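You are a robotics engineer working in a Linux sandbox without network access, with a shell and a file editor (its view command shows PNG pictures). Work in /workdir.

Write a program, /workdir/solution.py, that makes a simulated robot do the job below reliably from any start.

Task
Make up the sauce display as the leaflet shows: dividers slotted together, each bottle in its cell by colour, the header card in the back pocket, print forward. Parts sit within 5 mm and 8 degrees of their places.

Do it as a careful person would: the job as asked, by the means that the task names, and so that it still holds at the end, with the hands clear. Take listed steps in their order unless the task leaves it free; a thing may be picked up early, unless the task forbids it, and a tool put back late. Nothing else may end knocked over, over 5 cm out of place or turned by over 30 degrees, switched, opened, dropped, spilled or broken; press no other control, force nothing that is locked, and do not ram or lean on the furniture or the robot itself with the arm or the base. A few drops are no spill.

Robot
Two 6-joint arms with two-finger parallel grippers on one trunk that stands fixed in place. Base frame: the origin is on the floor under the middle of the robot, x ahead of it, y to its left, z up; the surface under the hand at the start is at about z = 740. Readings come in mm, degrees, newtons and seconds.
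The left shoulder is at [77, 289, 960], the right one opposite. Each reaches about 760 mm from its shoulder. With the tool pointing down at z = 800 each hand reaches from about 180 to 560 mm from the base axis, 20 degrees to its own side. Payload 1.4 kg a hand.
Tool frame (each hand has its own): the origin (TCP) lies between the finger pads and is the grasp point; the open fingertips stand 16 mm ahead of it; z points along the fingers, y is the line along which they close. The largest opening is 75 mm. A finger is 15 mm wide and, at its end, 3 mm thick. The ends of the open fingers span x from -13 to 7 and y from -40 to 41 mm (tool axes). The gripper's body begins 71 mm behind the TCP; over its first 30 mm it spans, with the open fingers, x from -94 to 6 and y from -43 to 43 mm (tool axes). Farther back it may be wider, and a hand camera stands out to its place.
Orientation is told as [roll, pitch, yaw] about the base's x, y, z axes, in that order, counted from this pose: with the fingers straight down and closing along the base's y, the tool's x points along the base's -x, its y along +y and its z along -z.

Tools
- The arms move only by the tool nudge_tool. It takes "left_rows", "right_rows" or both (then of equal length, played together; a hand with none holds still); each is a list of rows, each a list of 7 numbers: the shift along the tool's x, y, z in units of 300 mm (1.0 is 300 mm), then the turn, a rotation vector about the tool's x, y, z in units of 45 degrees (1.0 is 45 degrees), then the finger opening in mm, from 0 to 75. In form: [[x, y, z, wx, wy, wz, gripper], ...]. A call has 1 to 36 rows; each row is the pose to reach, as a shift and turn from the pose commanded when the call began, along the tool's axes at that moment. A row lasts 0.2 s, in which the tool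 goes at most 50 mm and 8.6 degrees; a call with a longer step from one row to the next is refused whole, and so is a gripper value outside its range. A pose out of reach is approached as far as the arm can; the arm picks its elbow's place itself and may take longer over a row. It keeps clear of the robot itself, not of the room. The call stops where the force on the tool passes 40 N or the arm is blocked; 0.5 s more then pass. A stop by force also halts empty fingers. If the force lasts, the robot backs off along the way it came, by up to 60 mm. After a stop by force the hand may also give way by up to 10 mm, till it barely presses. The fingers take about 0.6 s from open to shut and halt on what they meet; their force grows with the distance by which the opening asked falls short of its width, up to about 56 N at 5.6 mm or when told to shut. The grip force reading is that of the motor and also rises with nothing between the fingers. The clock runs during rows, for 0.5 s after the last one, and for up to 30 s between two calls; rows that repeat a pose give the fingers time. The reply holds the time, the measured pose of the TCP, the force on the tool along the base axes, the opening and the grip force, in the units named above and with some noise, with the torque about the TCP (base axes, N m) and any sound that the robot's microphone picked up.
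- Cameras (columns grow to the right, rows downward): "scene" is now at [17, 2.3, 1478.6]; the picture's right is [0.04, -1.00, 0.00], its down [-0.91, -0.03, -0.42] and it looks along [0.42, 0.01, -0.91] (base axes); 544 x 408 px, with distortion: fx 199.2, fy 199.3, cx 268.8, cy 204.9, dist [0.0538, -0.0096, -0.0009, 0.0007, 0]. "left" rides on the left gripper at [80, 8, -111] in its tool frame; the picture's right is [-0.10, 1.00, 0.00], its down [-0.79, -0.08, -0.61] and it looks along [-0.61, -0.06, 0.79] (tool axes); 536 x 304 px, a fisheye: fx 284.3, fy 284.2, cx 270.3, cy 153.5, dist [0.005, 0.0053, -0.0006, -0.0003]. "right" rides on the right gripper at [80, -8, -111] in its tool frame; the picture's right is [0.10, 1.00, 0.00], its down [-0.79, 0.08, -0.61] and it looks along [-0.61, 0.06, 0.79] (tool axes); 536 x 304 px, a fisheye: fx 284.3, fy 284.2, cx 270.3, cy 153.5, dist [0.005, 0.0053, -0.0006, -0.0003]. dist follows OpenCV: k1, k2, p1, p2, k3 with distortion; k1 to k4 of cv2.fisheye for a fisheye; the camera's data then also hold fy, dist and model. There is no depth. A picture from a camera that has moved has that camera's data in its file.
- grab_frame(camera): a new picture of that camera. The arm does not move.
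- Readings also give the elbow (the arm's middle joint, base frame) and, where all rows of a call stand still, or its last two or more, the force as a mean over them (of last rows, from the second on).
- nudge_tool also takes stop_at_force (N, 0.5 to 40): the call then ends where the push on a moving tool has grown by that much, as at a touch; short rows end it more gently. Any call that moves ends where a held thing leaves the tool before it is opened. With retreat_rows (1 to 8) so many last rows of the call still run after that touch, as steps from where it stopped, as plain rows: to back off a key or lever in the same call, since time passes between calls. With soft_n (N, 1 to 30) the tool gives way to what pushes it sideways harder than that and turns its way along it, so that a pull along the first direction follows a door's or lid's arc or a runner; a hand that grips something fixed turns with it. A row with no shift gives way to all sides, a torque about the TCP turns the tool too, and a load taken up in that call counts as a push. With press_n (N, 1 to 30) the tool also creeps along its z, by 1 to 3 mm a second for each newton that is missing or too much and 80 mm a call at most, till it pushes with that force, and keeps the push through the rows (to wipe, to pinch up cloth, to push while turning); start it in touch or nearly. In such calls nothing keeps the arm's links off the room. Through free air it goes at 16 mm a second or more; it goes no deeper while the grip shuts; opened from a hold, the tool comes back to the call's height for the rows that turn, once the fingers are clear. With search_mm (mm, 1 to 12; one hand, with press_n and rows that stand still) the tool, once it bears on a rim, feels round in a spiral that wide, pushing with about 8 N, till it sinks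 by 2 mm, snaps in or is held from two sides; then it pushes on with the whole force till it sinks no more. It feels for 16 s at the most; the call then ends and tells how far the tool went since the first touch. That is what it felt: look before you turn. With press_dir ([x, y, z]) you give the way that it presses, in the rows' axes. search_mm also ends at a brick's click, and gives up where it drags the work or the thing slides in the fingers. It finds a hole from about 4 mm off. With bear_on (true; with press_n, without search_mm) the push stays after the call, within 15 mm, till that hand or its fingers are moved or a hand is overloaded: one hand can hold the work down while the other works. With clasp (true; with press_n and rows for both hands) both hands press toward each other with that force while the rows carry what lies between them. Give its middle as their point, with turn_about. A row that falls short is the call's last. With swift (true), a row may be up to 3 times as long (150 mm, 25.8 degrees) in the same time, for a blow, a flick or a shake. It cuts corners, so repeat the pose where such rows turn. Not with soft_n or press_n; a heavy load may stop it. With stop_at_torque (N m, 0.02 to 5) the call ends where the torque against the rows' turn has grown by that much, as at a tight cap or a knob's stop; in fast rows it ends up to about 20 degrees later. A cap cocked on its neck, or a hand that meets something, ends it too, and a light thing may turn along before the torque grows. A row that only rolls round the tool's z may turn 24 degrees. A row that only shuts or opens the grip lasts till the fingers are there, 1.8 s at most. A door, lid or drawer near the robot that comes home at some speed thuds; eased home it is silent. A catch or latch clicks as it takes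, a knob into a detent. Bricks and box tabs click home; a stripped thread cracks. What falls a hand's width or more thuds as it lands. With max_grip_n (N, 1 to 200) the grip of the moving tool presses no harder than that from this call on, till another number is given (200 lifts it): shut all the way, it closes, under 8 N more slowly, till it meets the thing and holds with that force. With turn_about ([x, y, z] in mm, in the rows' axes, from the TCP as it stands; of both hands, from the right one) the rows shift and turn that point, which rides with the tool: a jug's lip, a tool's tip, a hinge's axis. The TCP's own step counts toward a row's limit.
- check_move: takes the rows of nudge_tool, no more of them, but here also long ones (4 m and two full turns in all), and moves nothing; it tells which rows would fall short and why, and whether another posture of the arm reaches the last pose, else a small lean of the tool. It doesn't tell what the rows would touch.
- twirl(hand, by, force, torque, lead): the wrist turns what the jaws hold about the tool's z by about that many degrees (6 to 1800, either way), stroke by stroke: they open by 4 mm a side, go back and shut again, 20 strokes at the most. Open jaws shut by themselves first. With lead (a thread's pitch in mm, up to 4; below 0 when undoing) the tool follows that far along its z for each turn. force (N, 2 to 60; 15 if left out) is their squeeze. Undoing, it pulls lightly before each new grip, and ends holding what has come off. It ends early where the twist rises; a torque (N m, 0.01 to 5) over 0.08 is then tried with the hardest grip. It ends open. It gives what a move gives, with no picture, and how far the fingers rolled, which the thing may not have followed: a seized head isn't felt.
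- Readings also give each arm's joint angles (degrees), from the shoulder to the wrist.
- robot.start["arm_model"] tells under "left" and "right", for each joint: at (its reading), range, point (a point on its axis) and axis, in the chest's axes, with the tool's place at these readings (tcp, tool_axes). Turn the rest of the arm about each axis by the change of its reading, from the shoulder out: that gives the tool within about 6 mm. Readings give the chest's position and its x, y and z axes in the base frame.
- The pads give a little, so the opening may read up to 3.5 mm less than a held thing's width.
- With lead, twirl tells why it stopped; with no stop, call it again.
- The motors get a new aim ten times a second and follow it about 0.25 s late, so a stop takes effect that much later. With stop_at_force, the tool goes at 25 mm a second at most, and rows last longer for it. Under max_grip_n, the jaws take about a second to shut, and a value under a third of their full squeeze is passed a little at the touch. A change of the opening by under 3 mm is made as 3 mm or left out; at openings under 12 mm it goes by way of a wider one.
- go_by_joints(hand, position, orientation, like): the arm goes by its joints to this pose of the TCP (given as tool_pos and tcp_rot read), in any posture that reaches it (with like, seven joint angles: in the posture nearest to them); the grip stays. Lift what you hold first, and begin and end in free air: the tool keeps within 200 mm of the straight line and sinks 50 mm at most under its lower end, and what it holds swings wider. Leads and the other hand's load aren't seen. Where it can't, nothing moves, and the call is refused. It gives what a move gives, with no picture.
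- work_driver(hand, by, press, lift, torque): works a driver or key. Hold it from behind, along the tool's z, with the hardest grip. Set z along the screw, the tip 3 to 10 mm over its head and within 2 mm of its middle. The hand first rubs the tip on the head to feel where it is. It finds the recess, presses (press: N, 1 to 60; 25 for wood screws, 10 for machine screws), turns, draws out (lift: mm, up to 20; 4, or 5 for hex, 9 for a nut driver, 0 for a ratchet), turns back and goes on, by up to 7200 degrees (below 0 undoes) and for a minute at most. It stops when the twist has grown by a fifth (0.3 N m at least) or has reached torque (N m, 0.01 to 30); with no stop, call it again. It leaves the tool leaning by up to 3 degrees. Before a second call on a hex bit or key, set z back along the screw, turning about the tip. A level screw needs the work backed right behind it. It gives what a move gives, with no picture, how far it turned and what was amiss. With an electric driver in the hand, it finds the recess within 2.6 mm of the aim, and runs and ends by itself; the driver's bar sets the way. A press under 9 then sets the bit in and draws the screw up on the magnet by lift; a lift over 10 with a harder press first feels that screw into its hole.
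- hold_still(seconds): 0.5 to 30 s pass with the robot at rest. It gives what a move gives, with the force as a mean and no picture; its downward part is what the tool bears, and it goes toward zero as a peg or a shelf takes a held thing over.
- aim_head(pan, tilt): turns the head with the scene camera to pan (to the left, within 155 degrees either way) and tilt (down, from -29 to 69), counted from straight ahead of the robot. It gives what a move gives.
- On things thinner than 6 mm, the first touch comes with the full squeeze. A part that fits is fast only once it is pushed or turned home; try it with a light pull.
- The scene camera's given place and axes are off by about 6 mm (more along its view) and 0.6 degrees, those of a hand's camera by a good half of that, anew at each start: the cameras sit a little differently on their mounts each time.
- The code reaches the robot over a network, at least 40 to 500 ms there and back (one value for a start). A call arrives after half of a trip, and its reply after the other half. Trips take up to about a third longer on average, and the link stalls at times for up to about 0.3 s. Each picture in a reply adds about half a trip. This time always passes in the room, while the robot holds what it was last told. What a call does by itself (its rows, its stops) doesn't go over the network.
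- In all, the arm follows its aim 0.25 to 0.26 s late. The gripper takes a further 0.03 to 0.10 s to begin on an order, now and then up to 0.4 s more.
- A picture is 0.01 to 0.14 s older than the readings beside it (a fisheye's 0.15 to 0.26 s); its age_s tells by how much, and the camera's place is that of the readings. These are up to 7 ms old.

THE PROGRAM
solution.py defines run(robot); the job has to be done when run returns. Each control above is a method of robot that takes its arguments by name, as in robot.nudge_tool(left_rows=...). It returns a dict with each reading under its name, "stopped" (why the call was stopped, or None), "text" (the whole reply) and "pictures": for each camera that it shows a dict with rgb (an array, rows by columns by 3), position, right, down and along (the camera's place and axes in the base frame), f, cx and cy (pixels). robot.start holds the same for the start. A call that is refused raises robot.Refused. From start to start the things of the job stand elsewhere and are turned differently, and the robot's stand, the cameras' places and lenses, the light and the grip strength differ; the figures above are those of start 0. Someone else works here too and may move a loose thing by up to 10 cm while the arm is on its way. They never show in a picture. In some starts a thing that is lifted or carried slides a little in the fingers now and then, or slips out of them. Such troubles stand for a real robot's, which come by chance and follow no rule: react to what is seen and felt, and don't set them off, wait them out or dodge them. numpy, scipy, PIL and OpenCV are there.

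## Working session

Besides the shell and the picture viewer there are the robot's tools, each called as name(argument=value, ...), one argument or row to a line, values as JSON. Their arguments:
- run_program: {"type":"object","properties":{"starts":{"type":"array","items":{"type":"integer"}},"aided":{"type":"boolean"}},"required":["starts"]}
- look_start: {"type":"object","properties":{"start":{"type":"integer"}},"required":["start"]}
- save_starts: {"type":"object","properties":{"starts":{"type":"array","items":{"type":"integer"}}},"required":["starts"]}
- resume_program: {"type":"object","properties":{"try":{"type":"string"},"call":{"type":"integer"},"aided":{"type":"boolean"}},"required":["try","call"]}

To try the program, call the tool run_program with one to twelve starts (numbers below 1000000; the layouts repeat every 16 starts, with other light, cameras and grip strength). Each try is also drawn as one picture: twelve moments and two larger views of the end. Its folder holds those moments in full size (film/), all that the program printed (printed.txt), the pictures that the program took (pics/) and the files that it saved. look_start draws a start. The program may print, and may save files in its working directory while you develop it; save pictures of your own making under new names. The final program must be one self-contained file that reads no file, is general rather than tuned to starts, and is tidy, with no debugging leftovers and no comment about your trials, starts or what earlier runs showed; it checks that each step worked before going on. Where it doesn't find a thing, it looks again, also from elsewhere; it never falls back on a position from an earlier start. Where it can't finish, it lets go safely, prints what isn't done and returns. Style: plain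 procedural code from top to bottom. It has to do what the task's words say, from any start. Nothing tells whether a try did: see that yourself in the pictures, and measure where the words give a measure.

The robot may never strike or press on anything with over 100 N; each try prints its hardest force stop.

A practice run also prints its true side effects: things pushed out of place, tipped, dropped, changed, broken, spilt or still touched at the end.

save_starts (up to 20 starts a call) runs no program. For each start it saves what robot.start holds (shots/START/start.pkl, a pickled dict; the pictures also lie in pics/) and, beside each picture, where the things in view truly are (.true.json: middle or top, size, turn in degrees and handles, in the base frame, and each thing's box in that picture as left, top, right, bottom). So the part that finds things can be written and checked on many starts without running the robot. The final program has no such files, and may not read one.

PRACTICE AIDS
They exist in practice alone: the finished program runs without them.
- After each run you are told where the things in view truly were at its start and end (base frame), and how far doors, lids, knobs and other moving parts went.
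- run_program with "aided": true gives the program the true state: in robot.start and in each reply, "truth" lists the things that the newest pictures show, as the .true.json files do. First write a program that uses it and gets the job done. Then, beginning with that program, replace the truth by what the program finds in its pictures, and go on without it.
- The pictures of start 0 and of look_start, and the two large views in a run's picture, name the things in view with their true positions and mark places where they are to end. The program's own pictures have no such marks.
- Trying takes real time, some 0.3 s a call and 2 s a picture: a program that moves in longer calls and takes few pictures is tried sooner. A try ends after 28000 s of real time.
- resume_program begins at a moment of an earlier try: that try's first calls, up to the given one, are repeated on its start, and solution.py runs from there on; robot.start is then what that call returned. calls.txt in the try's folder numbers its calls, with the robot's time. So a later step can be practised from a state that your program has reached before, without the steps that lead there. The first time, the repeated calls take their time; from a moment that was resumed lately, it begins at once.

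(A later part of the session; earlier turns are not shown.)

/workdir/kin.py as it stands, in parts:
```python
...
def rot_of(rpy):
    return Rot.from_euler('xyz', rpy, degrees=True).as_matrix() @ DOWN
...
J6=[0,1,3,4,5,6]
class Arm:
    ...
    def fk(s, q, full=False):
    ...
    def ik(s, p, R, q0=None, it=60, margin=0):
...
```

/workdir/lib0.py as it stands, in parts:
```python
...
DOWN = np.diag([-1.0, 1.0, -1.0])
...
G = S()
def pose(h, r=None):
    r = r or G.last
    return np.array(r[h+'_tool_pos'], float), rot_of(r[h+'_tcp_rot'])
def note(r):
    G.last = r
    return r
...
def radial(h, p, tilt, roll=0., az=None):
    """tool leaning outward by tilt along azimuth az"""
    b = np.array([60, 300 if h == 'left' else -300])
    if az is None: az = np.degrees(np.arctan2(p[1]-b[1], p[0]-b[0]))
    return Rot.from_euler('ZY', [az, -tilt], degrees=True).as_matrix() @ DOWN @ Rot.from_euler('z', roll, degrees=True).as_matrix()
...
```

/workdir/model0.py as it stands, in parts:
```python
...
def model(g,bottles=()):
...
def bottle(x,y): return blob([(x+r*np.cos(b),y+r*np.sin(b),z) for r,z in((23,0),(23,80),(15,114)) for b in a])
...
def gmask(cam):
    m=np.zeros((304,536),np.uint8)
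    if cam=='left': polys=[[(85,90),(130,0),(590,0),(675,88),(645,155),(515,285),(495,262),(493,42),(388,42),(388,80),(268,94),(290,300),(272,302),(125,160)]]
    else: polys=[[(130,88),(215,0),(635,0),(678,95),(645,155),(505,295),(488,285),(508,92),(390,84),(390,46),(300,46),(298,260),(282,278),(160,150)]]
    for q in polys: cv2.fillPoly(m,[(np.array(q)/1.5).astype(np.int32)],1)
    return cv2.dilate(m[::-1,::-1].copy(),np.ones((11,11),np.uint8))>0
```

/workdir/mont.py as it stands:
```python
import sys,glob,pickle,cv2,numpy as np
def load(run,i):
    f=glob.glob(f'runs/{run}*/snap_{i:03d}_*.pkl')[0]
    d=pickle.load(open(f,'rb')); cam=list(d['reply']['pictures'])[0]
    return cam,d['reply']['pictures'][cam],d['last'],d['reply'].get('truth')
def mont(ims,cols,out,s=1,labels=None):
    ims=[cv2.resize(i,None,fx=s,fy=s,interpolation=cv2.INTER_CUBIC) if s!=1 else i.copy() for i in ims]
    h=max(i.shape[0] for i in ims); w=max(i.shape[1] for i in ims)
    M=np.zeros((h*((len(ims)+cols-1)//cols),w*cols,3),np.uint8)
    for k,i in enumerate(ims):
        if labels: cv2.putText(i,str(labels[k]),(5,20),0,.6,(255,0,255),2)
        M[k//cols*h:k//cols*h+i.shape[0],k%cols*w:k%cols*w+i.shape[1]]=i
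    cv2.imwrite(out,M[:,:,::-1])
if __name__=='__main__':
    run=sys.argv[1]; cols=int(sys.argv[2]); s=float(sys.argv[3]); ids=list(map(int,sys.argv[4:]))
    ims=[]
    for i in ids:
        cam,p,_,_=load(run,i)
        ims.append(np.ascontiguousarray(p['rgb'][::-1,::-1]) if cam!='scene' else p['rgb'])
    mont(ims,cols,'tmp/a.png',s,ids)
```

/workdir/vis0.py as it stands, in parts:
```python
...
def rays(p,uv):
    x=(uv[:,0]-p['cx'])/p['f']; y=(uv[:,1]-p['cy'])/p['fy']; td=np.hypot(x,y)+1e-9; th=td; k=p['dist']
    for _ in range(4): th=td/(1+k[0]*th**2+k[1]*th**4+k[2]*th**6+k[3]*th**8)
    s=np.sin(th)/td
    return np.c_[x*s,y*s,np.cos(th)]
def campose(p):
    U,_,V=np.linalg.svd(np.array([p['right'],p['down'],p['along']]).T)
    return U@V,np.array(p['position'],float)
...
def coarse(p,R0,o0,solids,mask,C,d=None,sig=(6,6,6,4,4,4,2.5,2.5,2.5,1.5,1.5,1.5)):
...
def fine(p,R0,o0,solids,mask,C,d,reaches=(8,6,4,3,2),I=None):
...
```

View /workdir/tmp/a.png

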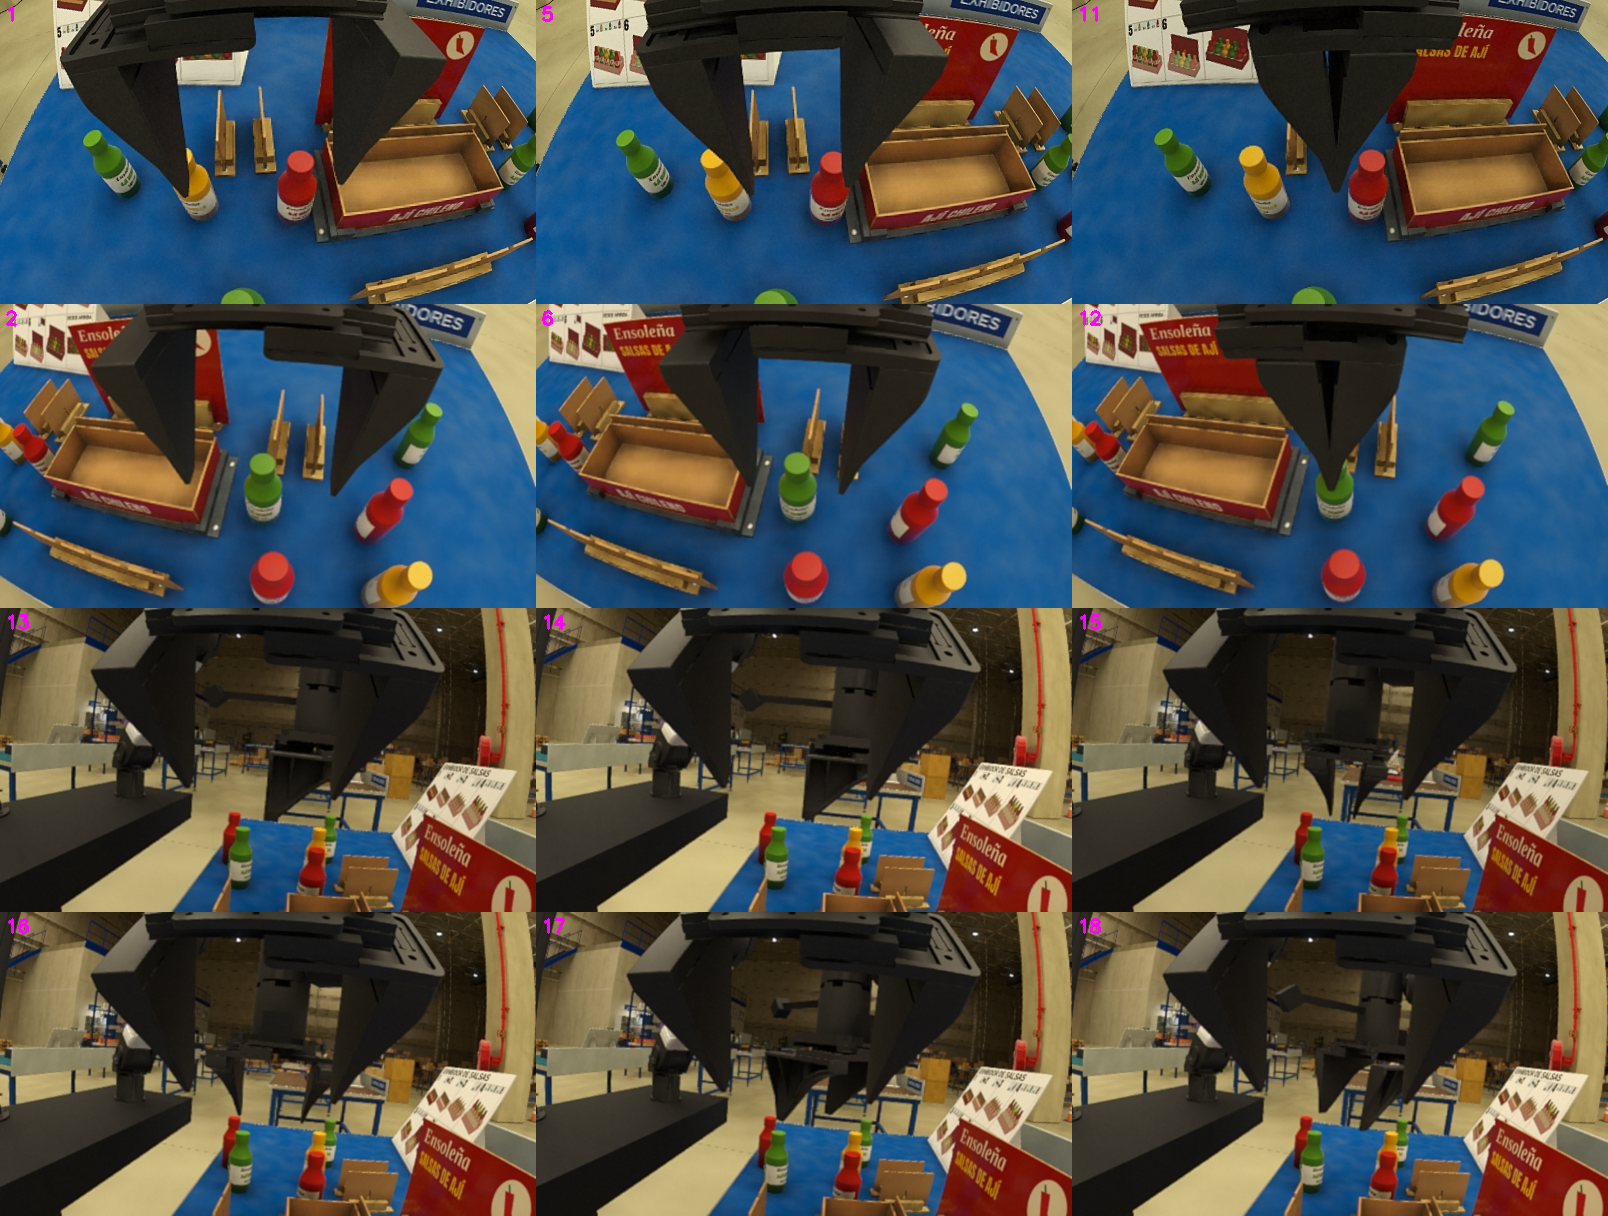

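```bash
cd /workdir; python3 - <<'E'
from mont import *
def crop(i,u0,v0,w,h,s,g=.5):
    im=load('005',i)[1]['rgb'][::-1,::-1]
    im=(255*(im/255.)**g).astype(np.uint8)
    im=cv2.resize(im[v0:v0+h,u0:u0+w],None,fx=s,fy=s,interpolation=cv2.INTER_CUBIC)
    for u in range((u0+19)//20*20,u0+w,20): cv2.putText(im,str(u),(int((u-u0+.5)*s),im.shape[0]-8),0,.35,(255,255,0),1); cv2.line(im,(int((u-u0+.5)*s),im.shape[0]-8),(int((u-u0+.5)*s),im.shape[0]),(255,255,0))
    for v in range((v0+19)//20*20,v0+h,20): cv2.putText(im,str(v),(8,int((v-v0+.5)*s)),0,.35,(255,255,0),1); cv2.line(im,(0,int((v-v0+.5)*s)),(8,int((v-v0+.5)*s)),(255,255,0))
    return im
mont([crop(14,190,60,200,165,4),crop(15,180,60,200,165,4),crop(1,55,0,400,220,2),crop(11,130,0,266,220,3)],2,'tmp/a.png')
E
```

```text
(no output)
```

View /workdir/tmp/a.png

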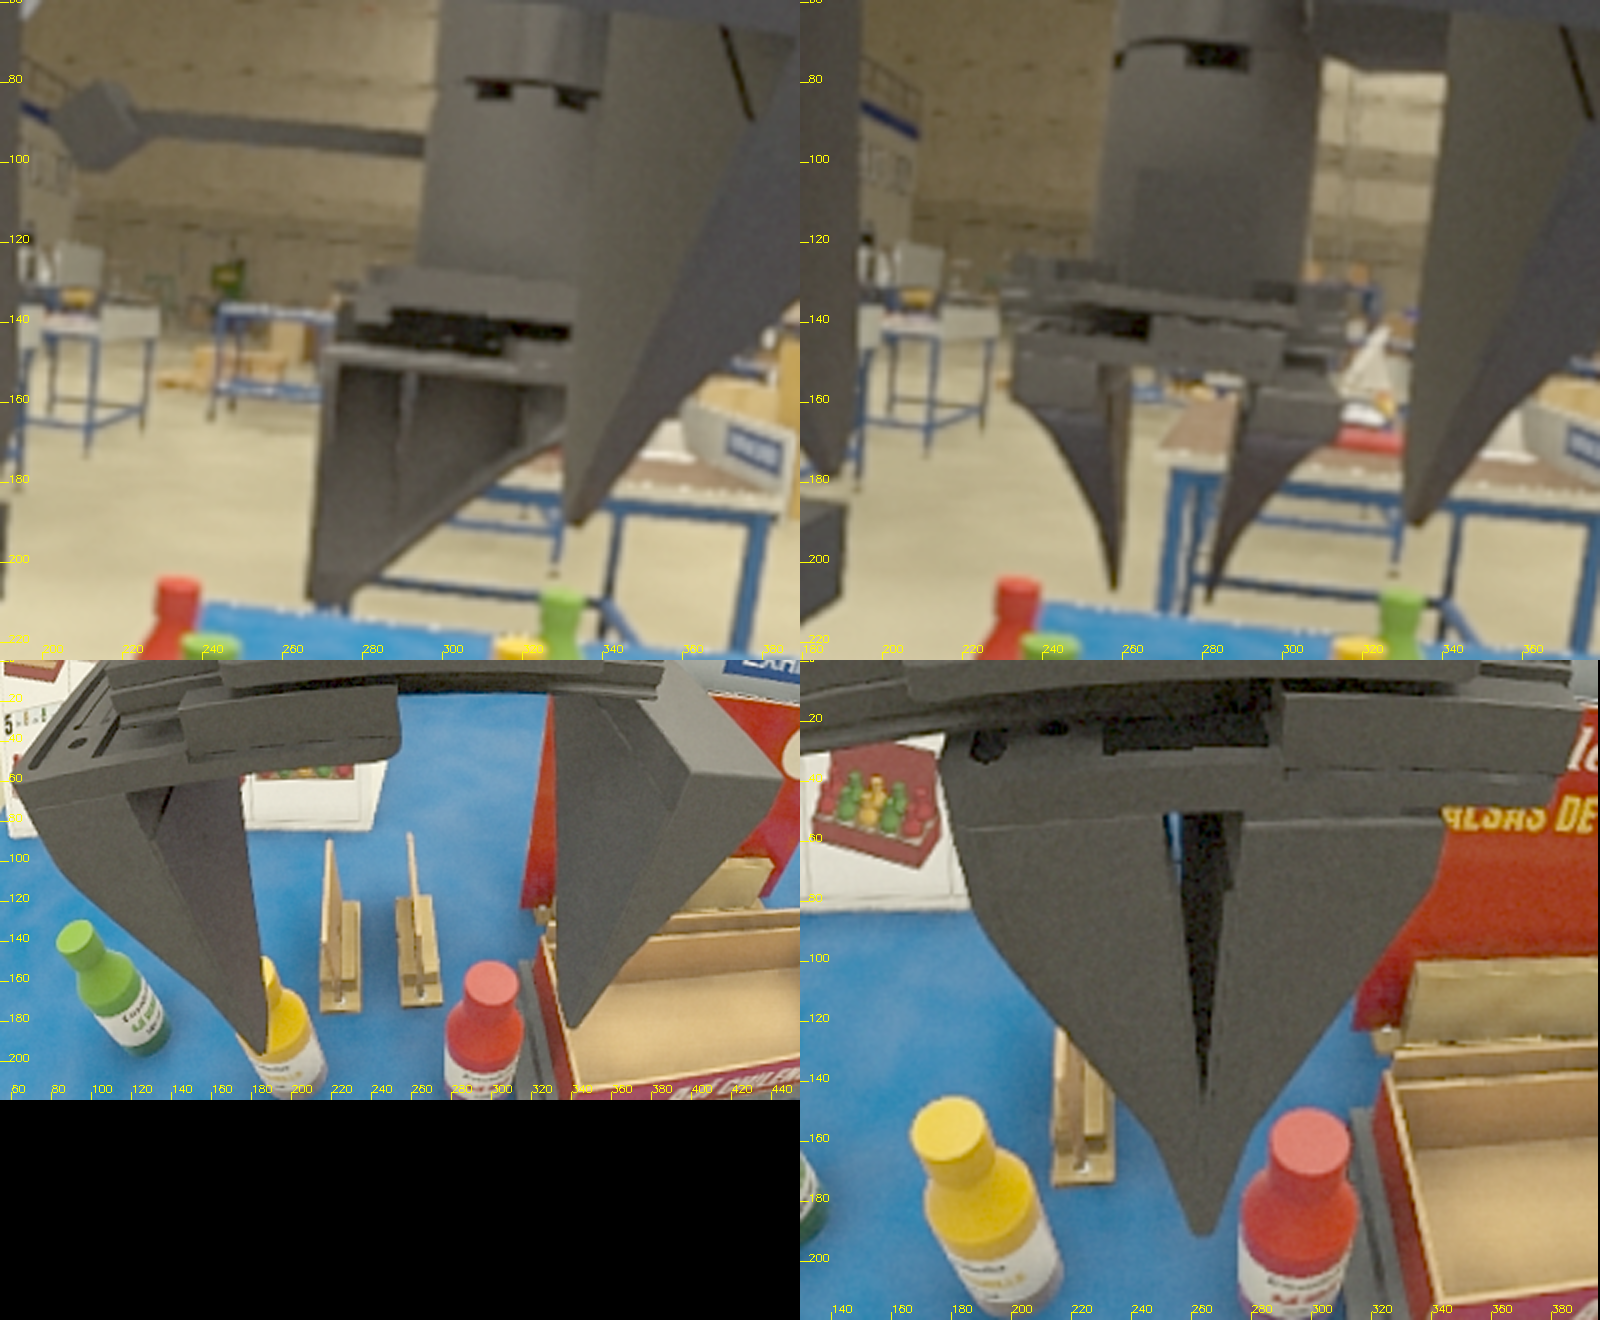

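```bash
cd /workdir; cat > t3.py <<'E'
from vis0 import *
from mont import *
from kin import rot_of
cam,p,last,_=load('005',1)
R,o=campose(p); Rt=rot_of(last['left_tcp_rot']); pt=np.array(last['left_tool_pos'])
Rc=Rt.T@R; oc=Rt.T@(o-pt); print(oc,Rc.round(4)*1000)
def tri(a,b,shift):
    D=rays(p,np.array([[535-a[0],303-a[1]],[535-b[0],303-b[1]]],float))@Rc.T
    t=np.linalg.lstsq(np.c_[D[0],-D[1]],np.array([0,shift,0]),rcond=None)[0]
    return oc+D[1]*t[1], np.linalg.norm(D[0]*t[0]-D[1]*t[1]-[0,shift,0])
print('tipA',tri((186,197),(261.5,191.5),37.5)); print('tipB',tri((341.5,184),(265,191.3),-37.5))
print('baseBout',tri((445,57),(344,53),-37.5)); print('baseBin',tri((399,54),(277,55),-37.5))
print('kinkB',tri((430,93),(342,73),-37.5)); print('kinkA',tri((84,110),(190,88),37.5));print('baseA',tri((64,66),(181,55),37.5))
for i in (1,3,5,7,9,11): print(load('005',i)[2]['left_finger_gap'],load('005',i+1)[2]['right_finger_gap'])
E
python3 t3.py
```

```text
[  81.5    8.6 -110.7] [[ -98.  -786.6 -609.6]
 [ 995.2  -76.7  -60.9]
 [   1.1 -612.6  790.4]]
tipA (array([13.4,  3.4, 10.9]), np.float64(0.06986008069925444))
tipB (array([16.2,  1.9,  6. ]), np.float64(0.10075116779464788))
baseBout (array([ 15.4, -20.8, -67.3]), np.float64(0.2738225342692963))
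baseBin (array([ 16.4,  -1.2, -67.7]), np.float64(0.41719195154433875))
kinkB (array([ 10.8, -23.6, -56.5]), np.float64(7.138882607676188))
kinkA (array([ 15.1,  24.4, -57.3]), np.float64(2.6418148491682483))
baseA (array([ 16.2,  24.6, -70. ]), np.float64(2.6051644498646325))
74.9 74.9
60.1 60.1
45.0 45.0
29.9 29.9
15.1 15.1
0.0 0.0
```

```bash
cd /workdir; cat > t4.py <<'E'
from vis0 import *
from mont import *
from kin import rot_of
import pickle
ims=[]
for s in range(16):
    st=pickle.load(open(f'shots/{s}/start.pkl','rb')); o_=[]
    for h in('left','right'):
        p=st['pictures'][h]; R,o=campose(p); Rt=rot_of(st[h+'_tcp_rot']); pt=np.array(st[h+'_tool_pos'])
        o_+=[Rt.T@(o-pt),(Rt.T@R)[:,2]*100,p['f'],p['cx'],p['cy']]
        if s<12: ims.append(np.ascontiguousarray(p['rgb'][::-1,::-1][150:220,150:390]))
    if s<6: print(s,*o_)
mont(ims,4,'tmp/a.png',1.6)
E
python3 t4.py
```

```text
0 [  81.3    8.4 -110.8] [-60.9  -6.   79.1] 284.3 270.3 153.5 [  79.2   -8.  -110.5] [-60.9   5.9  79.1] 284.3 270.3 153.5
1 [  79.5    6.8 -111. ] [-60.9  -6.1  79.1] 284.3 270.3 153.5 [  81.1   -7.5 -111. ] [-61.    5.8  79. ] 284.3 270.3 153.5
2 [  79.6    7.  -110.9] [-61.  -6.  79.] 284.3 270.3 153.5 [  80.8   -7.6 -111. ] [-60.9   5.9  79.1] 284.3 270.3 153.5
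3 [  80.2    9.1 -111.2] [-61.   -5.8  79. ] 284.3 270.3 153.5 [  79.6   -8.6 -110.5] [-61.    6.1  79. ] 284.3 270.3 153.5
4 [  80.4    6.4 -110.9] [-61.  -6.  79.] 284.3 270.3 153.5 [  81.    -7.2 -110.8] [-60.9   5.9  79.1] 284.3 270.3 153.5
5 [  79.3    7.3 -111.2] [-60.8  -6.1  79.1] 284.3 270.3 153.5 [  81.6   -7.4 -110.3] [-60.9   5.9  79.1] 284.3 270.3 153.5
```

View /workdir/tmp/a.png

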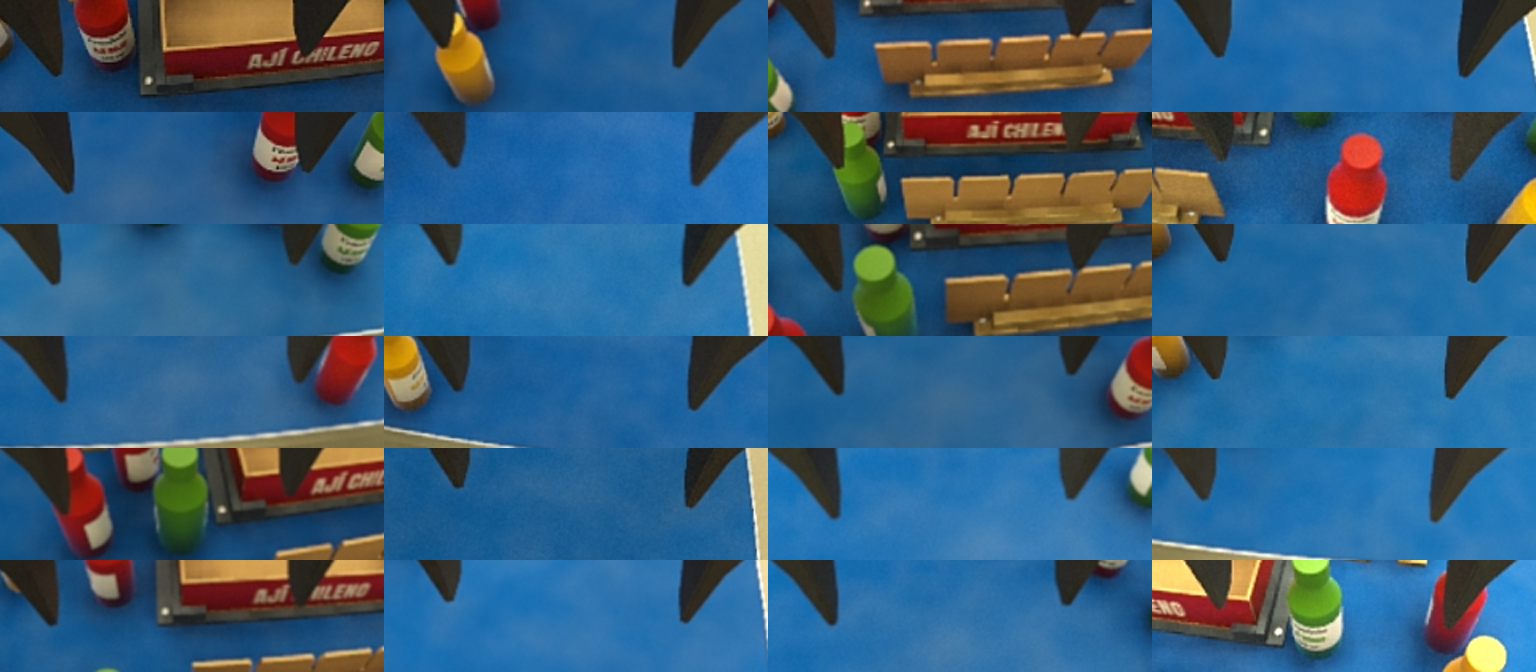

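```bash
cd /workdir; cat kin.py lib0.py > solution.py; cat >> solution.py <<'E'
def run(robot):
    G.robot = robot; G.last = robot.start
    A = {h: Arm(robot.start, h) for h in ('left', 'right')}
    x0, y0, _ = [t for t in robot.start['truth'] if t['name']=='long divider'][0]['centre']
    rng = np.random.default_rng(int(x0+y0)); log=[]
    cmd = {h: pose(h) for h in A}
    def go(h, p, R, pic=True, step=45.):
        p0, R0 = cmd[h]
        d = R0.T @ (np.asarray(p, float) - p0); w = Rot.from_matrix(R0.T @ R).as_rotvec(degrees=True)
        n = int(max(1, np.ceil(np.linalg.norm(d)/step), np.ceil(np.linalg.norm(w)/8)))
        rows = [list(d*k/n/300) + list(w*k/n/45) + [75] for k in range(1, n+1)]; rows += [rows[-1]]*2
        r = note(robot.nudge_tool(**{h+'_rows': rows})); cmd[h] = (np.array(p, float), R)
        short = [v for k, v in r.items() if 'reach' in k]
        if short or r['stopped']: print(h, p, short, r['stopped']); cmd[h] = pose(h)
        log.append(dict(h=h, cmd=cmd[h], r={k: v for k, v in r.items() if k != 'pictures'}, pic=robot.grab_frame(camera=h)['pictures'][h] if pic else None))
    def path_ok(h, p, R):
        p0, R0 = cmd[h]; q = np.array(G.last[h+'_joint angles'])[J6]; w = Rot.from_matrix(R0.T @ R).as_rotvec()
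        for t in np.linspace(0, 1, 7)[1:]:
            q, e = A[h].ik(p0+(p-p0)*t, R0 @ Rot.from_rotvec(w*t).as_matrix(), q, 25, 4)
            if e > 1: return False
        return True
    park = {'left': np.array([270, 480, 980.]), 'right': np.array([270, -480, 980.])}
    for h in A: go(h, park[h], DOWN, False)
    for h, s in (('left', 1), ('right', -1)):
        go(h, [330, s*200, 980], DOWN)
        for k in range(12):
            for _ in range(300):
                p = np.array([x0+rng.uniform(-20, 150), y0+s*rng.uniform(-60, 260), rng.uniform(900, 960)])
                az = -s*rng.uniform(0, 95); tilt = rng.uniform(-5, 35)
                R = radial(h, p, tilt, 0, az)
                if path_ok(h, p, R) and path_ok(h, p+[8,0,8], R): break
            else: continue
            go(h, p, R)
            for j in range(3):
                d = rng.normal(size=3); d *= rng.choice([2, 4, 8])/np.linalg.norm(d)
                p = p + d; go(h, p, R)
        go(h, [330, s*300, 980], DOWN, False); go(h, park[h], DOWN, False)
    pickle.dump(dict(log=log, start=robot.start), open('log.pkl', 'wb'))
E
```

```text
(no output)
```

run_program(
  starts=[12,2,13],
  aided=true,
)

```text
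start 12: the program ran to its end; ended at 162 s after 202 calls; force stops 0; side effects: none; picture: runs/006_start12/film.png
truly, at the start (base frame, mm): long divider middle [335.0, 0.0, 780.0], turned -90.0 degrees; short divider middle [560.0, 250.0, 780.0], turned 0.0 degrees; short divider middle [560.0, 195.0, 780.0], turned 0.0 degrees; short divider middle [560.0, -195.0, 780.0], turned 0.0 degrees; short divider middle [560.0, -250.0, 780.0], turned 0.0 degrees; header card middle [590.0, 0.0, 838.0], turned -90.0 degrees; red sauce bottle middle [336.0, 303.0, 796.0], turned 122.0 degrees; red sauce bottle middle [476.0, 177.0, 796.0], turned -95.0 degrees; green sauce bottle middle [376.0, 130.0, 796.0], turned -168.0 degrees; green sauce bottle middle [410.0, 376.0, 796.0], turned 33.0 degrees; yellow sauce bottle middle [465.0, -341.0, 796.0], turned 121.0 degrees; yellow sauce bottle middle [424.0, 292.0, 796.0], turned -112.0 degrees; green sauce bottle middle [471.0, -183.0, 796.0], turned -66.0 degrees; green sauce bottle middle [642.0, -310.0, 796.0], turned 35.0 degrees; red sauce bottle middle [338.0, -180.0, 796.0], turned 35.0 degrees; red sauce bottle middle [398.0, -298.0, 796.0], turned -86.0 degrees
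truly, at the end (base frame, mm): long divider middle [335.0, 0.0, 780.0], turned -90.0 degrees; short divider middle [560.0, 250.0, 780.0], turned 0.0 degrees; short divider middle [560.0, 195.0, 780.0], turned 0.0 degrees; short divider middle [560.0, -195.0, 780.0], turned 0.0 degrees; short divider middle [560.0, -250.0, 780.0], turned 0.0 degrees; header card middle [590.0, 0.0, 838.0], turned -90.0 degrees; red sauce bottle middle [336.0, 303.0, 796.0], turned 122.0 degrees; red sauce bottle middle [476.0, 177.0, 796.0], turned -95.0 degrees; green sauce bottle middle [376.0, 130.0, 796.0], turned -168.0 degrees; green sauce bottle middle [410.0, 376.0, 796.0], turned 33.0 degrees; yellow sauce bottle middle [465.0, -341.0, 796.0], turned 121.0 degrees; yellow sauce bottle middle [424.0, 292.0, 796.0], turned -112.0 degrees; green sauce bottle middle [471.0, -183.0, 796.0], turned -66.0 degrees; green sauce bottle middle [642.0, -310.0, 796.0], turned 35.0 degrees; red sauce bottle middle [338.0, -180.0, 796.0], turned 35.0 degrees; red sauce bottle middle [398.0, -298.0, 796.0], turned -86.0 degrees

start 2: the program ran to its end; ended at 156 s after 202 calls; force stops 0; side effects: none; picture: runs/006_start2/film.png
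truly, at the start (base frame, mm): long divider middle [385.0, 50.0, 780.0], turned -90.0 degrees; short divider middle [610.0, 300.0, 780.0], turned 0.0 degrees; short divider middle [610.0, 245.0, 780.0], turned 0.0 degrees; short divider middle [610.0, -145.0, 780.0], turned 0.0 degrees; short divider middle [610.0, -200.0, 780.0], turned 0.0 degrees; header card middle [640.0, 50.0, 838.0], turned -90.0 degrees; red sauce bottle middle [383.0, 371.0, 796.0], turned -83.0 degrees; red sauce bottle middle [468.0, 256.0, 796.0], turned 14.0 degrees; green sauce bottle middle [360.0, 282.0, 796.0], turned -66.0 degrees; green sauce bottle middle [577.0, 353.0, 796.0], turned 152.0 degrees; yellow sauce bottle middle [365.0, -228.0, 796.0], turned -146.0 degrees; yellow sauce bottle middle [479.0, 370.0, 796.0], turned -160.0 degrees; green sauce bottle middle [466.0, -124.0, 796.0], turned -155.0 degrees; green sauce bottle middle [521.0, -388.0, 796.0], turned -145.0 degrees; red sauce bottle middle [475.0, -205.0, 796.0], turned -94.0 degrees; red sauce bottle middle [450.0, -297.0, 796.0], turned 116.0 degrees
truly, at the end (base frame, mm): long divider middle [385.0, 50.0, 780.0], turned -90.0 degrees; short divider middle [610.0, 300.0, 780.0], turned 0.0 degrees; short divider middle [610.0, 245.0, 780.0], turned 0.0 degrees; short divider middle [610.0, -145.0, 780.0], turned 0.0 degrees; short divider middle [610.0, -200.0, 780.0], turned 0.0 degrees; header card middle [640.0, 50.0, 838.0], turned -90.0 degrees; red sauce bottle middle [383.0, 371.0, 796.0], turned -83.0 degrees; red sauce bottle middle [468.0, 256.0, 796.0], turned 14.0 degrees; green sauce bottle middle [360.0, 282.0, 796.0], turned -66.0 degrees; green sauce bottle middle [577.0, 353.0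, 796.0], turned 152.0 degrees; yellow sauce bottle middle [365.0, -228.0, 796.0], turned -146.0 degrees; yellow sauce bottle middle [479.0, 370.0, 796.0], turned -160.0 degrees; green sauce bottle middle [466.0, -124.0, 796.0], turned -155.0 degrees; green sauce bottle middle [521.0, -388.0, 796.0], turned -145.0 degrees; red sauce bottle middle [475.0, -205.0, 796.0], turned -94.0 degrees; red sauce bottle middle [450.0, -297.0, 796.0], turned 116.0 degrees

start 13: the program ran to its end; ended at 210 s after 202 calls; force stops 0; side effects: none; picture: runs/006_start13/film.png
truly, at the start (base frame, mm): long divider middle [385.0, 0.0, 780.0], turned -90.0 degrees; short divider middle [610.0, 250.0, 780.0], turned 0.0 degrees; short divider middle [610.0, 195.0, 780.0], turned 0.0 degrees; short divider middle [610.0, -195.0, 780.0], turned 0.0 degrees; short divider middle [610.0, -250.0, 780.0], turned 0.0 degrees; header card middle [640.0, 0.0, 838.0], turned -90.0 degrees; red sauce bottle middle [408.0, 270.0, 796.0], turned -163.0 degrees; red sauce bottle middle [520.0, 235.0, 796.0], turned -122.0 degrees; green sauce bottle middle [374.0, 199.0, 796.0], turned -141.0 degrees; green sauce bottle middle [422.0, 362.0, 796.0], turned -101.0 degrees; yellow sauce bottle middle [384.0, -320.0, 796.0], turned -159.0 degrees; yellow sauce bottle middle [589.0, 333.0, 796.0], turned -117.0 degrees; green sauce bottle middle [485.0, -171.0, 796.0], turned -85.0 degrees; green sauce bottle middle [491.0, -406.0, 796.0], turned 13.0 degrees; red sauce bottle middle [355.0, -159.0, 796.0], turned -31.0 degrees; red sauce bottle middle [374.0, -241.0, 796.0], turned 52.0 degrees
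truly, at the end (base frame, mm): long divider middle [385.0, 0.0, 780.0], turned -90.0 degrees; short divider middle [610.0, 250.0, 780.0], turned 0.0 degrees; short divider middle [610.0, 195.0, 780.0], turned 0.0 degrees; short divider middle [610.0, -195.0, 780.0], turned 0.0 degrees; short divider middle [610.0, -250.0, 780.0], turned 0.0 degrees; header card middle [640.0, 0.0, 838.0], turned -90.0 degrees; red sauce bottle middle [408.0, 270.0, 796.0], turned -163.0 degrees; red sauce bottle middle [520.0, 235.0, 796.0], turned -122.0 degrees; green sauce bottle middle [374.0, 199.0, 796.0], turned -141.0 degrees; green sauce bottle middle [422.0, 362.0, 796.0], turned -101.0 degrees; yellow sauce bottle middle [384.0, -320.0, 796.0], turned -159.0 degrees; yellow sauce bottle middle [589.0, 333.0, 796.0], turned -117.0 degrees; green sauce bottle middle [485.0, -171.0, 796.0], turned -85.0 degrees; green sauce bottle middle [491.0, -406.0, 796.0], turned 13.0 degrees; red sauce bottle middle [355.0, -159.0, 796.0], turned -31.0 degrees; red sauce bottle middle [374.0, -241.0, 796.0], turned 52.0 degrees
```

```bash
cd /workdir
cat > t5.py <<'E'
import os; os.environ['OMP_NUM_THREADS']='1'; os.environ['OPENBLAS_NUM_THREADS']='1'
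from model0 import *
import pickle,sys
g=pickle.load(open('tmp/ba.pkl','rb'))[0]; g['px0']=g['px1']
def job(s):
    D=pickle.load(open(f'runs/006_start{s}/log.pkl','rb')); tr=D['start']['truth']
    x0,y0,_=[t for t in tr if t['name']=='long divider'][0]['centre']; org=np.array([x0+133,y0,740])
    tr={tuple(t['centre']) for e in D['log'] for t in e['r']['truth'] if 'bottle' in t['name']}
    S=model(g,[bottle(t[0]-org[0],t[1]-org[1]) for t in tr]); C=np.diag([15,15,15,3,3,3.])**2; out=[]; last={}
    for e in D['log']:
        p=e['pic']; o_=dict(h=e['h'],cmd=e['cmd'],r=e['r'])
        if p:
            R,o=campose(p); m=gmask(e['h']); d=coarse(p,R,o-org,S,m,C,last.get(e['h'])); d,f=fine(p,R,o-org,S,m,C,d,(8,5,3,2))
            if f['good']>.6: last[e['h']]=d
            o_.update(d=d,H=f['H'],good=f['good'],n=f['n'],R=R,o=o)
        out.append(o_)
    pickle.dump((out,D['start']),open(f'tmp/err{s}.pkl','wb'))
    print(s,np.sort([o['good'] for o in out if 'good' in o])[[0,1,2,5,20,48,-1]]*100)
from multiprocessing import Pool
Pool(2).map(job,[12,2,13])
E
time python3 t5.py; python3 - <<'E'
import pickle
from kin import *
np.set_printoptions(precision=2,suppress=True,linewidth=170)
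out,st=pickle.load(open('tmp/err12.pkl','rb')); A={h:Arm(st,h) for h in('left','right')}
for o in out[2:28]:
    if 'd' not in o: continue
    h=o['h']; r=o['r']; q=np.array(r[h+'_joint angles'])[J6]; p=np.array(r[h+'_tool_pos']); Rt=rot_of(r[h+'_tcp_rot'])
    qc=A[h].ik(*o['cmd'],q)[0]; qm=A[h].ik(p,Rt,q)[0]
    dR=Rot.from_rotvec(o['d'][3:],degrees=True).as_matrix()
    tcp=o['o']+o['d'][:3]+dR@(p-o['o'])-p
    print('cmd-meas',qc-qm,'tcp err',tcp,o['d'][3:],'cam in tool',(Rt.T@(o['o']-p)).round(1))
E
```

```text
12 [83.5 84.5 85.  85.8 89.  90.8 96.7]
13 [83.1 83.9 84.1 84.5 86.2 88.9 93.8]
2 [86.2 86.5 86.8 87.5 89.  90.6 96.3]
cmd-meas [-0.11  0.28 -0.25  0.22  0.76  0.19] tcp err [ 2.47  0.49 -4.6 ] [-0.93  0.1   1.44] cam in tool [  79.8    8.7 -111.3]
cmd-meas [ 0.09 -0.11 -0.01 -0.12 -0.23 -0.18] tcp err [ 3.46  0.72 -3.81] [-0.41  0.82  0.53] cam in tool [  80.3    8.8 -110.8]
cmd-meas [ 0.12 -0.15 -0.09 -0.    0.01  0.18] tcp err [ 3.36  0.7  -4.14] [-0.41  0.77  0.44] cam in tool [  80.4    9.3 -110.9]
cmd-meas [ 0.07  0.26 -0.33  0.02  0.09  0.14] tcp err [ 3.37  0.84 -4.24] [-0.44  0.76  0.41] cam in tool [  80.3    8.7 -111. ]
cmd-meas [-0.19  0.48 -0.7   0.38 -0.21 -0.17] tcp err [ 2.72 -0.44 -4.  ] [-0.43  0.76  0.27] cam in tool [  80.3    9.3 -110.9]
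cmd-meas [ 0.12  0.49 -0.43  0.08 -0.15  0.22] tcp err [ 4.2   1.83 -7.9 ] [0.18 0.53 1.43] cam in tool [  80.1    8.7 -111. ]
cmd-meas [ 0.05  0.25 -0.05 -0.06 -0.15  0.15] tcp err [ 3.91  1.64 -8.09] [0.21 0.55 1.46] cam in tool [  79.9    9.2 -110.9]
cmd-meas [ 0.01 -0.56  0.42 -0.35 -0.15  0.  ] tcp err [ 3.53  1.34 -8.  ] [0.25 0.61 1.36] cam in tool [  80.3    9.1 -110.7]
cmd-meas [ 0.18 -0.44  0.3  -0.35 -0.14  0.27] tcp err [ 4.   1.7 -8.2] [0.29 0.6  1.45] cam in tool [  80.2    9.  -110.7]
cmd-meas [0.18 0.1  0.21 0.06 0.29 0.15] tcp err [ 4.83  3.52 -8.69] [0.25 0.89 1.16] cam in tool [  80.2    8.9 -110.9]
cmd-meas [-0.18  0.54 -0.6   0.35  0.14 -0.21] tcp err [ 3.43  1.55 -8.84] [0.26 0.89 0.93] cam in tool [  80.1    9.  -110.9]
cmd-meas [-0.02 -0.42 -0.25  0.3   0.16 -0.11] tcp err [  2.87   1.52 -10.17] [0.38 1.06 0.91] cam in tool [  79.9    9.2 -111.4]
cmd-meas [ 0.02 -0.45  0.25 -0.01  0.25  0.14] tcp err [ 4.28  2.77 -9.02] [0.26 0.93 1.08] cam in tool [  80.1    8.8 -110.9]
cmd-meas [ 0.06 -0.26  0.04  0.39 -0.09  0.  ] tcp err [-0.56 -5.81 -6.52] [-1.15  0.02  1.32] cam in tool [  81.1    8.7 -111. ]
cmd-meas [-0.07 -0.17  0.07  0.24 -0.18 -0.13] tcp err [-0.2  -5.93 -6.3 ] [-1.17  0.06  1.27] cam in tool [  81.3    8.7 -110.7]
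cmd-meas [ 0.33 -0.27  0.15 -0.07 -0.14  0.39] tcp err [-0.01 -4.38 -6.36] [-1.2   0.12  1.47] cam in tool [  81.5    8.6 -110.6]
cmd-meas [ 0.42 -0.07 -0.12  0.13 -0.09  0.47] tcp err [-0.42 -4.57 -6.25] [-1.08  0.12  1.51] cam in tool [  80.9    8.9 -111. ]
cmd-meas [ 0.2   0.52 -0.51 -0.16  0.22  0.34] tcp err [ 4.17  1.98 -5.61] [-0.43  0.86  0.9 ] cam in tool [  80.3    8.9 -110.8]
cmd-meas [ 0.15  0.48 -0.19 -0.03  0.23  0.21] tcp err [ 4.05  1.77 -5.41] [-0.45  0.87  0.86] cam in tool [  80.3    8.8 -110.5]
cmd-meas [ 0.1   0.35 -0.37  0.06  0.17  0.25] tcp err [ 4.27  2.21 -5.82] [-0.42  0.89  0.87] cam in tool [  80.2    9.1 -111. ]
cmd-meas [ 0.02 -0.04  0.05 -0.26  0.19  0.16] tcp err [ 4.01  1.83 -5.86] [-0.38  0.91  0.85] cam in tool [  80.2    8.7 -110.7]
cmd-meas [ 0.12 -0.37  0.18  0.02 -0.2  -0.02] tcp err [ 2.95  0.31 -3.06] [-1.16  0.23  0.71] cam in tool [  80.     8.6 -110.7]
cmd-meas [ 0.13 -0.26 -0.01 -0.1  -0.15  0.08] tcp err [ 3.03  0.75 -3.1 ] [-1.15  0.23  0.81] cam in tool [  79.8    8.5 -110.6]
cmd-meas [-0.01 -0.38  0.12  0.09 -0.1  -0.04] tcp err [ 2.85 -0.04 -3.03] [-1.19  0.24  0.71] cam in tool [  79.9    8.9 -110.5]
cmd-meas [-0.18 -0.22 -0.07  0.01 -0.25 -0.21] tcp err [ 2.79  0.09 -2.86] [-1.19  0.25  0.68] cam in tool [  79.9    8.9 -110.3]
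cmd-meas [ 0.18  0.19 -0.34  0.16 -0.26 -0.02] tcp err [ 1.85 -2.85 -4.06] [-0.87  0.48  1.17] cam in tool [  80.9    9.  -111. ]
real	1m45.033s
user	2m36.282s
sys	0m3.061s
```

```bash
cd /workdir; cat > t6.py <<'E'
import pickle
from kin import *
np.set_printoptions(precision=2,suppress=True,linewidth=170)
def data(s,h):
    out,st=pickle.load(open(f'tmp/err{s}.pkl','rb')); A=Arm(st,h); L=[]; qprev=None; sg=np.zeros(6)
    for o in out:
        if o['h']!=h: continue
        r=o['r']; q=np.array(r[h+'_joint angles'])[J6]; p=np.array(r[h+'_tool_pos']); Rt=rot_of(r[h+'_tcp_rot'])
        qc=A.ik(*o['cmd'],q)[0]; qm=A.ik(p,Rt,q)[0]
        if 'd' in o:
            _,_,P,Ax=A.fk(qm,True)
            dR=Rot.from_rotvec(o['d'][3:],degrees=True).as_matrix(); tcp=o['o']+o['d'][:3]+dR@(p-o['o'])-p
            J=np.vstack([np.radians(np.cross(Ax,p-P).T),Ax.T])
            com=p+Rt@[-44,0,-100]
            mom=lambda x:np.cross(Ax,x-P)[:,2]*-1
            tau=.8*mom(com)+.9*mom(P[3])*(np.arange(6)<3)+1.2*mom(P[2])*(np.arange(6)<2)
            L.append(dict(e=np.r_[tcp,o['d'][3:]],J=J,tau=tau/100,q=qm,lag=qc-qm,dq=qm-qprev,p=p,R=Rt,F=np.r_[r[h+'_wrist_force'],r[h+'_wrist_torque']]))
        qprev=qm
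    return L
def cross(v): return np.array([[0,-v[2],v[1]],[v[2],0,-v[0]],[-v[1],v[0],0]])
def rigid(l):
    B=np.block([[np.eye(3),-np.radians(cross(l['p']-[450,0,800]))],[np.zeros((3,3)),np.eye(3)]])
    M=np.block([[l['R'],np.zeros((3,3))],[np.zeros((3,3)),l['R']]])
    return np.c_[B,M]
if __name__=='__main__':
  for s in(12,2,13):
    for h in('left','right'):
        L=data(s,h); W=np.array([1,1,1,5,5,5.])
        for name,fs in(('off',[]),('tau',[lambda l:l['tau']]),('tau,lag',[lambda l:l['tau'],lambda l:l['lag']]),('tau,lag,sgn',[lambda l:l['tau'],lambda l:l['lag'],lambda l:np.tanh(l['tau']/.05)]),('+q',[lambda l:l['tau'],lambda l:l['lag'],lambda l:np.tanh(l['tau']/.05),lambda l:np.radians(l['q']-L[0]['q'])])):
            X=np.array([np.c_[rigid(l),l['J'],*[l['J']*f(l) for f in fs]] if fs else np.c_[rigid(l),l['J']] for l in L]); E=np.array([l['e'] for l in L])
            Xw=(X*W[:,None]).reshape(-1,X.shape[2]); pr=np.r_[10,10,10,.01,.01,.01,4,4,4,.4,.4,.4,np.ones(X.shape[2]-12)*2]
            th=np.linalg.solve(Xw.T@Xw+np.diag(.3/pr**2),Xw.T@(E*W).ravel())
            print(s,h,name,(E-X@th).std(0))
        print('   base',th[:3],'mount',th[6:12]); print(th[12:].reshape(-1,6))
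E
python3 t6.py
```

```text
12 left off [0.65 1.02 0.94 0.24 0.19 0.21]
12 left tau [0.43 0.64 0.61 0.17 0.11 0.21]
12 left tau,lag [0.42 0.42 0.58 0.17 0.1  0.17]
12 left tau,lag,sgn [0.42 0.41 0.58 0.17 0.1  0.16]
12 left +q [0.36 0.46 0.55 0.17 0.09 0.15]
   base [ 2.74  1.09 -6.85] mount [-4.93  3.02  3.58 -0.3  -0.47 -0.07]
[[ 0.09 -0.75  1.73  1.26 -0.87  1.12]
 [ 0.    0.14 -0.87  1.7   1.27  0.2 ]
 [-0.61 -0.11 -0.11 -0.18 -0.09  0.04]
 [ 0.   -0.75  1.73  0.04 -0.33  4.09]
 [-0.27  0.61  0.49  0.34 -2.3  -0.06]]
12 right off [0.48 0.94 0.62 0.17 0.1  0.11]
12 right tau [0.46 0.7  0.36 0.13 0.1  0.12]
12 right tau,lag [0.36 0.49 0.35 0.14 0.07 0.08]
12 right tau,lag,sgn [0.37 0.51 0.34 0.13 0.06 0.08]
12 right +q [0.37 0.5  0.34 0.13 0.06 0.08]
   base [ 8.86  0.71 -1.58] mount [ 0.09 -1.1  -2.57  0.21  0.25 -0.11]
[[ 0.14 -0.7  -0.31  1.07 -0.59 -3.05]
 [ 0.    0.12  0.3   0.03 -0.46  0.01]
 [-0.57 -0.04 -0.03 -0.07 -0.21  0.03]
 [ 0.   -0.7  -0.31  0.19  0.11  0.14]
 [ 0.05 -0.23 -0.03 -0.2   0.1  -0.06]]
2 left off [0.37 0.9  0.53 0.1  0.13 0.15]
2 left tau [0.31 0.84 0.49 0.08 0.05 0.14]
2 left tau,lag [0.26 0.54 0.46 0.08 0.05 0.12]
2 left tau,lag,sgn [0.25 0.53 0.46 0.08 0.05 0.11]
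2 left +q [0.26 0.51 0.46 0.08 0.04 0.1 ]
   base [ 1.79  0.06 -1.91] mount [-5.54  0.54 -3.27 -0.1  -0.33  0.13]
[[-0.61 -0.63  1.31  0.16 -1.68 -3.31]
 [ 0.    0.14 -0.46  1.28 -0.72  0.01]
 [-0.38 -0.03 -0.08 -0.11 -0.07 -0.13]
 [ 0.   -0.63  1.31 -0.02  0.08  0.16]
 [-0.29 -0.5   0.    0.44 -0.26 -0.17]]
2 right off [0.52 0.93 0.96 0.12 0.22 0.11]
2 right tau [0.56 0.83 0.89 0.12 0.1  0.1 ]
2 right tau,lag [0.44 0.66 0.88 0.11 0.09 0.08]
2 right tau,lag,sgn [0.43 0.65 0.88 0.1  0.06 0.08]
2 right +q [0.4  0.66 0.85 0.1  0.06 0.08]
   base [7.47 0.89 0.54] mount [-3.91  2.03  0.95 -0.72 -0.34 -0.04]
[[ 0.15 -1.12  0.86  1.42  0.39 -0.71]
 [ 0.    0.37 -0.38  0.73  0.39 -0.03]
 [-0.51 -0.   -0.04 -0.06 -0.26 -0.08]
 [ 0.   -1.12  0.86  0.2  -0.05 -0.67]
 [-0.11 -1.6   0.1   0.17 -0.44  0.03]]
13 left off [0.45 1.01 0.99 0.19 0.1  0.17]
13 left tau [0.39 0.8  0.72 0.15 0.09 0.16]
13 left tau,lag [0.28 0.57 0.51 0.14 0.07 0.13]
13 left tau,lag,sgn [0.25 0.58 0.5  0.13 0.08 0.14]
13 left +q [0.28 0.52 0.54 0.13 0.07 0.11]
   base [ 9.35 -2.22 -3.11] mount [-6.7   0.2   5.46 -0.16 -0.05 -0.11]
[[ 0.57 -0.45 -0.2   1.28  2.81  2.65]
 [ 0.    0.02  0.25 -0.6  -1.64  0.01]
 [-0.74 -0.21 -0.06 -0.   -0.26 -0.22]
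 [ 0.   -0.45 -0.2   0.09  0.1   0.15]
 [ 0.08  0.66 -0.41 -0.94 -0.26 -0.14]]
13 right off [0.36 0.64 0.63 0.22 0.11 0.1 ]
13 right tau [0.35 0.53 0.52 0.18 0.06 0.1 ]
13 right tau,lag [0.31 0.45 0.46 0.17 0.06 0.07]
13 right tau,lag,sgn [0.28 0.42 0.46 0.17 0.06 0.07]
13 right +q [0.27 0.44 0.41 0.17 0.07 0.06]
   base [ 7.44 -1.97 -2.76] mount [-0.   -1.94 -7.33 -0.02 -0.41  0.06]
[[-0.07 -1.16  0.54  1.4  -0.28  1.1 ]
 [ 0.    0.32 -0.15  0.19  0.99  0.01]
 [-0.46 -0.12 -0.07 -0.03  0.1  -0.18]
 [ 0.   -1.16  0.54  0.12  0.26  0.28]
 [ 0.07 -1.87 -0.22 -0.19  1.09 -0.01]]
```

```bash
cd /workdir; cat > t7.py <<'E'
from t6 import *
import cv2
im=np.full((6*170,6*260,3),255,np.uint8)
for a,(s,h) in enumerate([(s,h) for s in(12,2,13) for h in('left','right')]):
    L=data(s,h)
    for j in range(6):
        x0,y0=j*260+130,a*170+85
        cv2.line(im,(x0-125,y0),(x0+125,y0),(200,200,200)); cv2.line(im,(x0,y0-80),(x0,y0+80),(200,200,200))
        for v in(-.5,.5): cv2.line(im,(x0-10,int(y0-v*100)),(x0+10,int(y0-v*100)),(200,200,200))
        for k,l in enumerate(L):
            cv2.circle(im,(int(x0+np.arcsinh(l['dq'][j]/.2)*20),int(y0-np.clip(l['lag'][j],-.8,.8)*100)),2,(0,0,255) if k%4==0 else (255,0,0),-1)
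cv2.imwrite('tmp/a.png',im)
E
python3 t7.py
```

```text
(no output)
```

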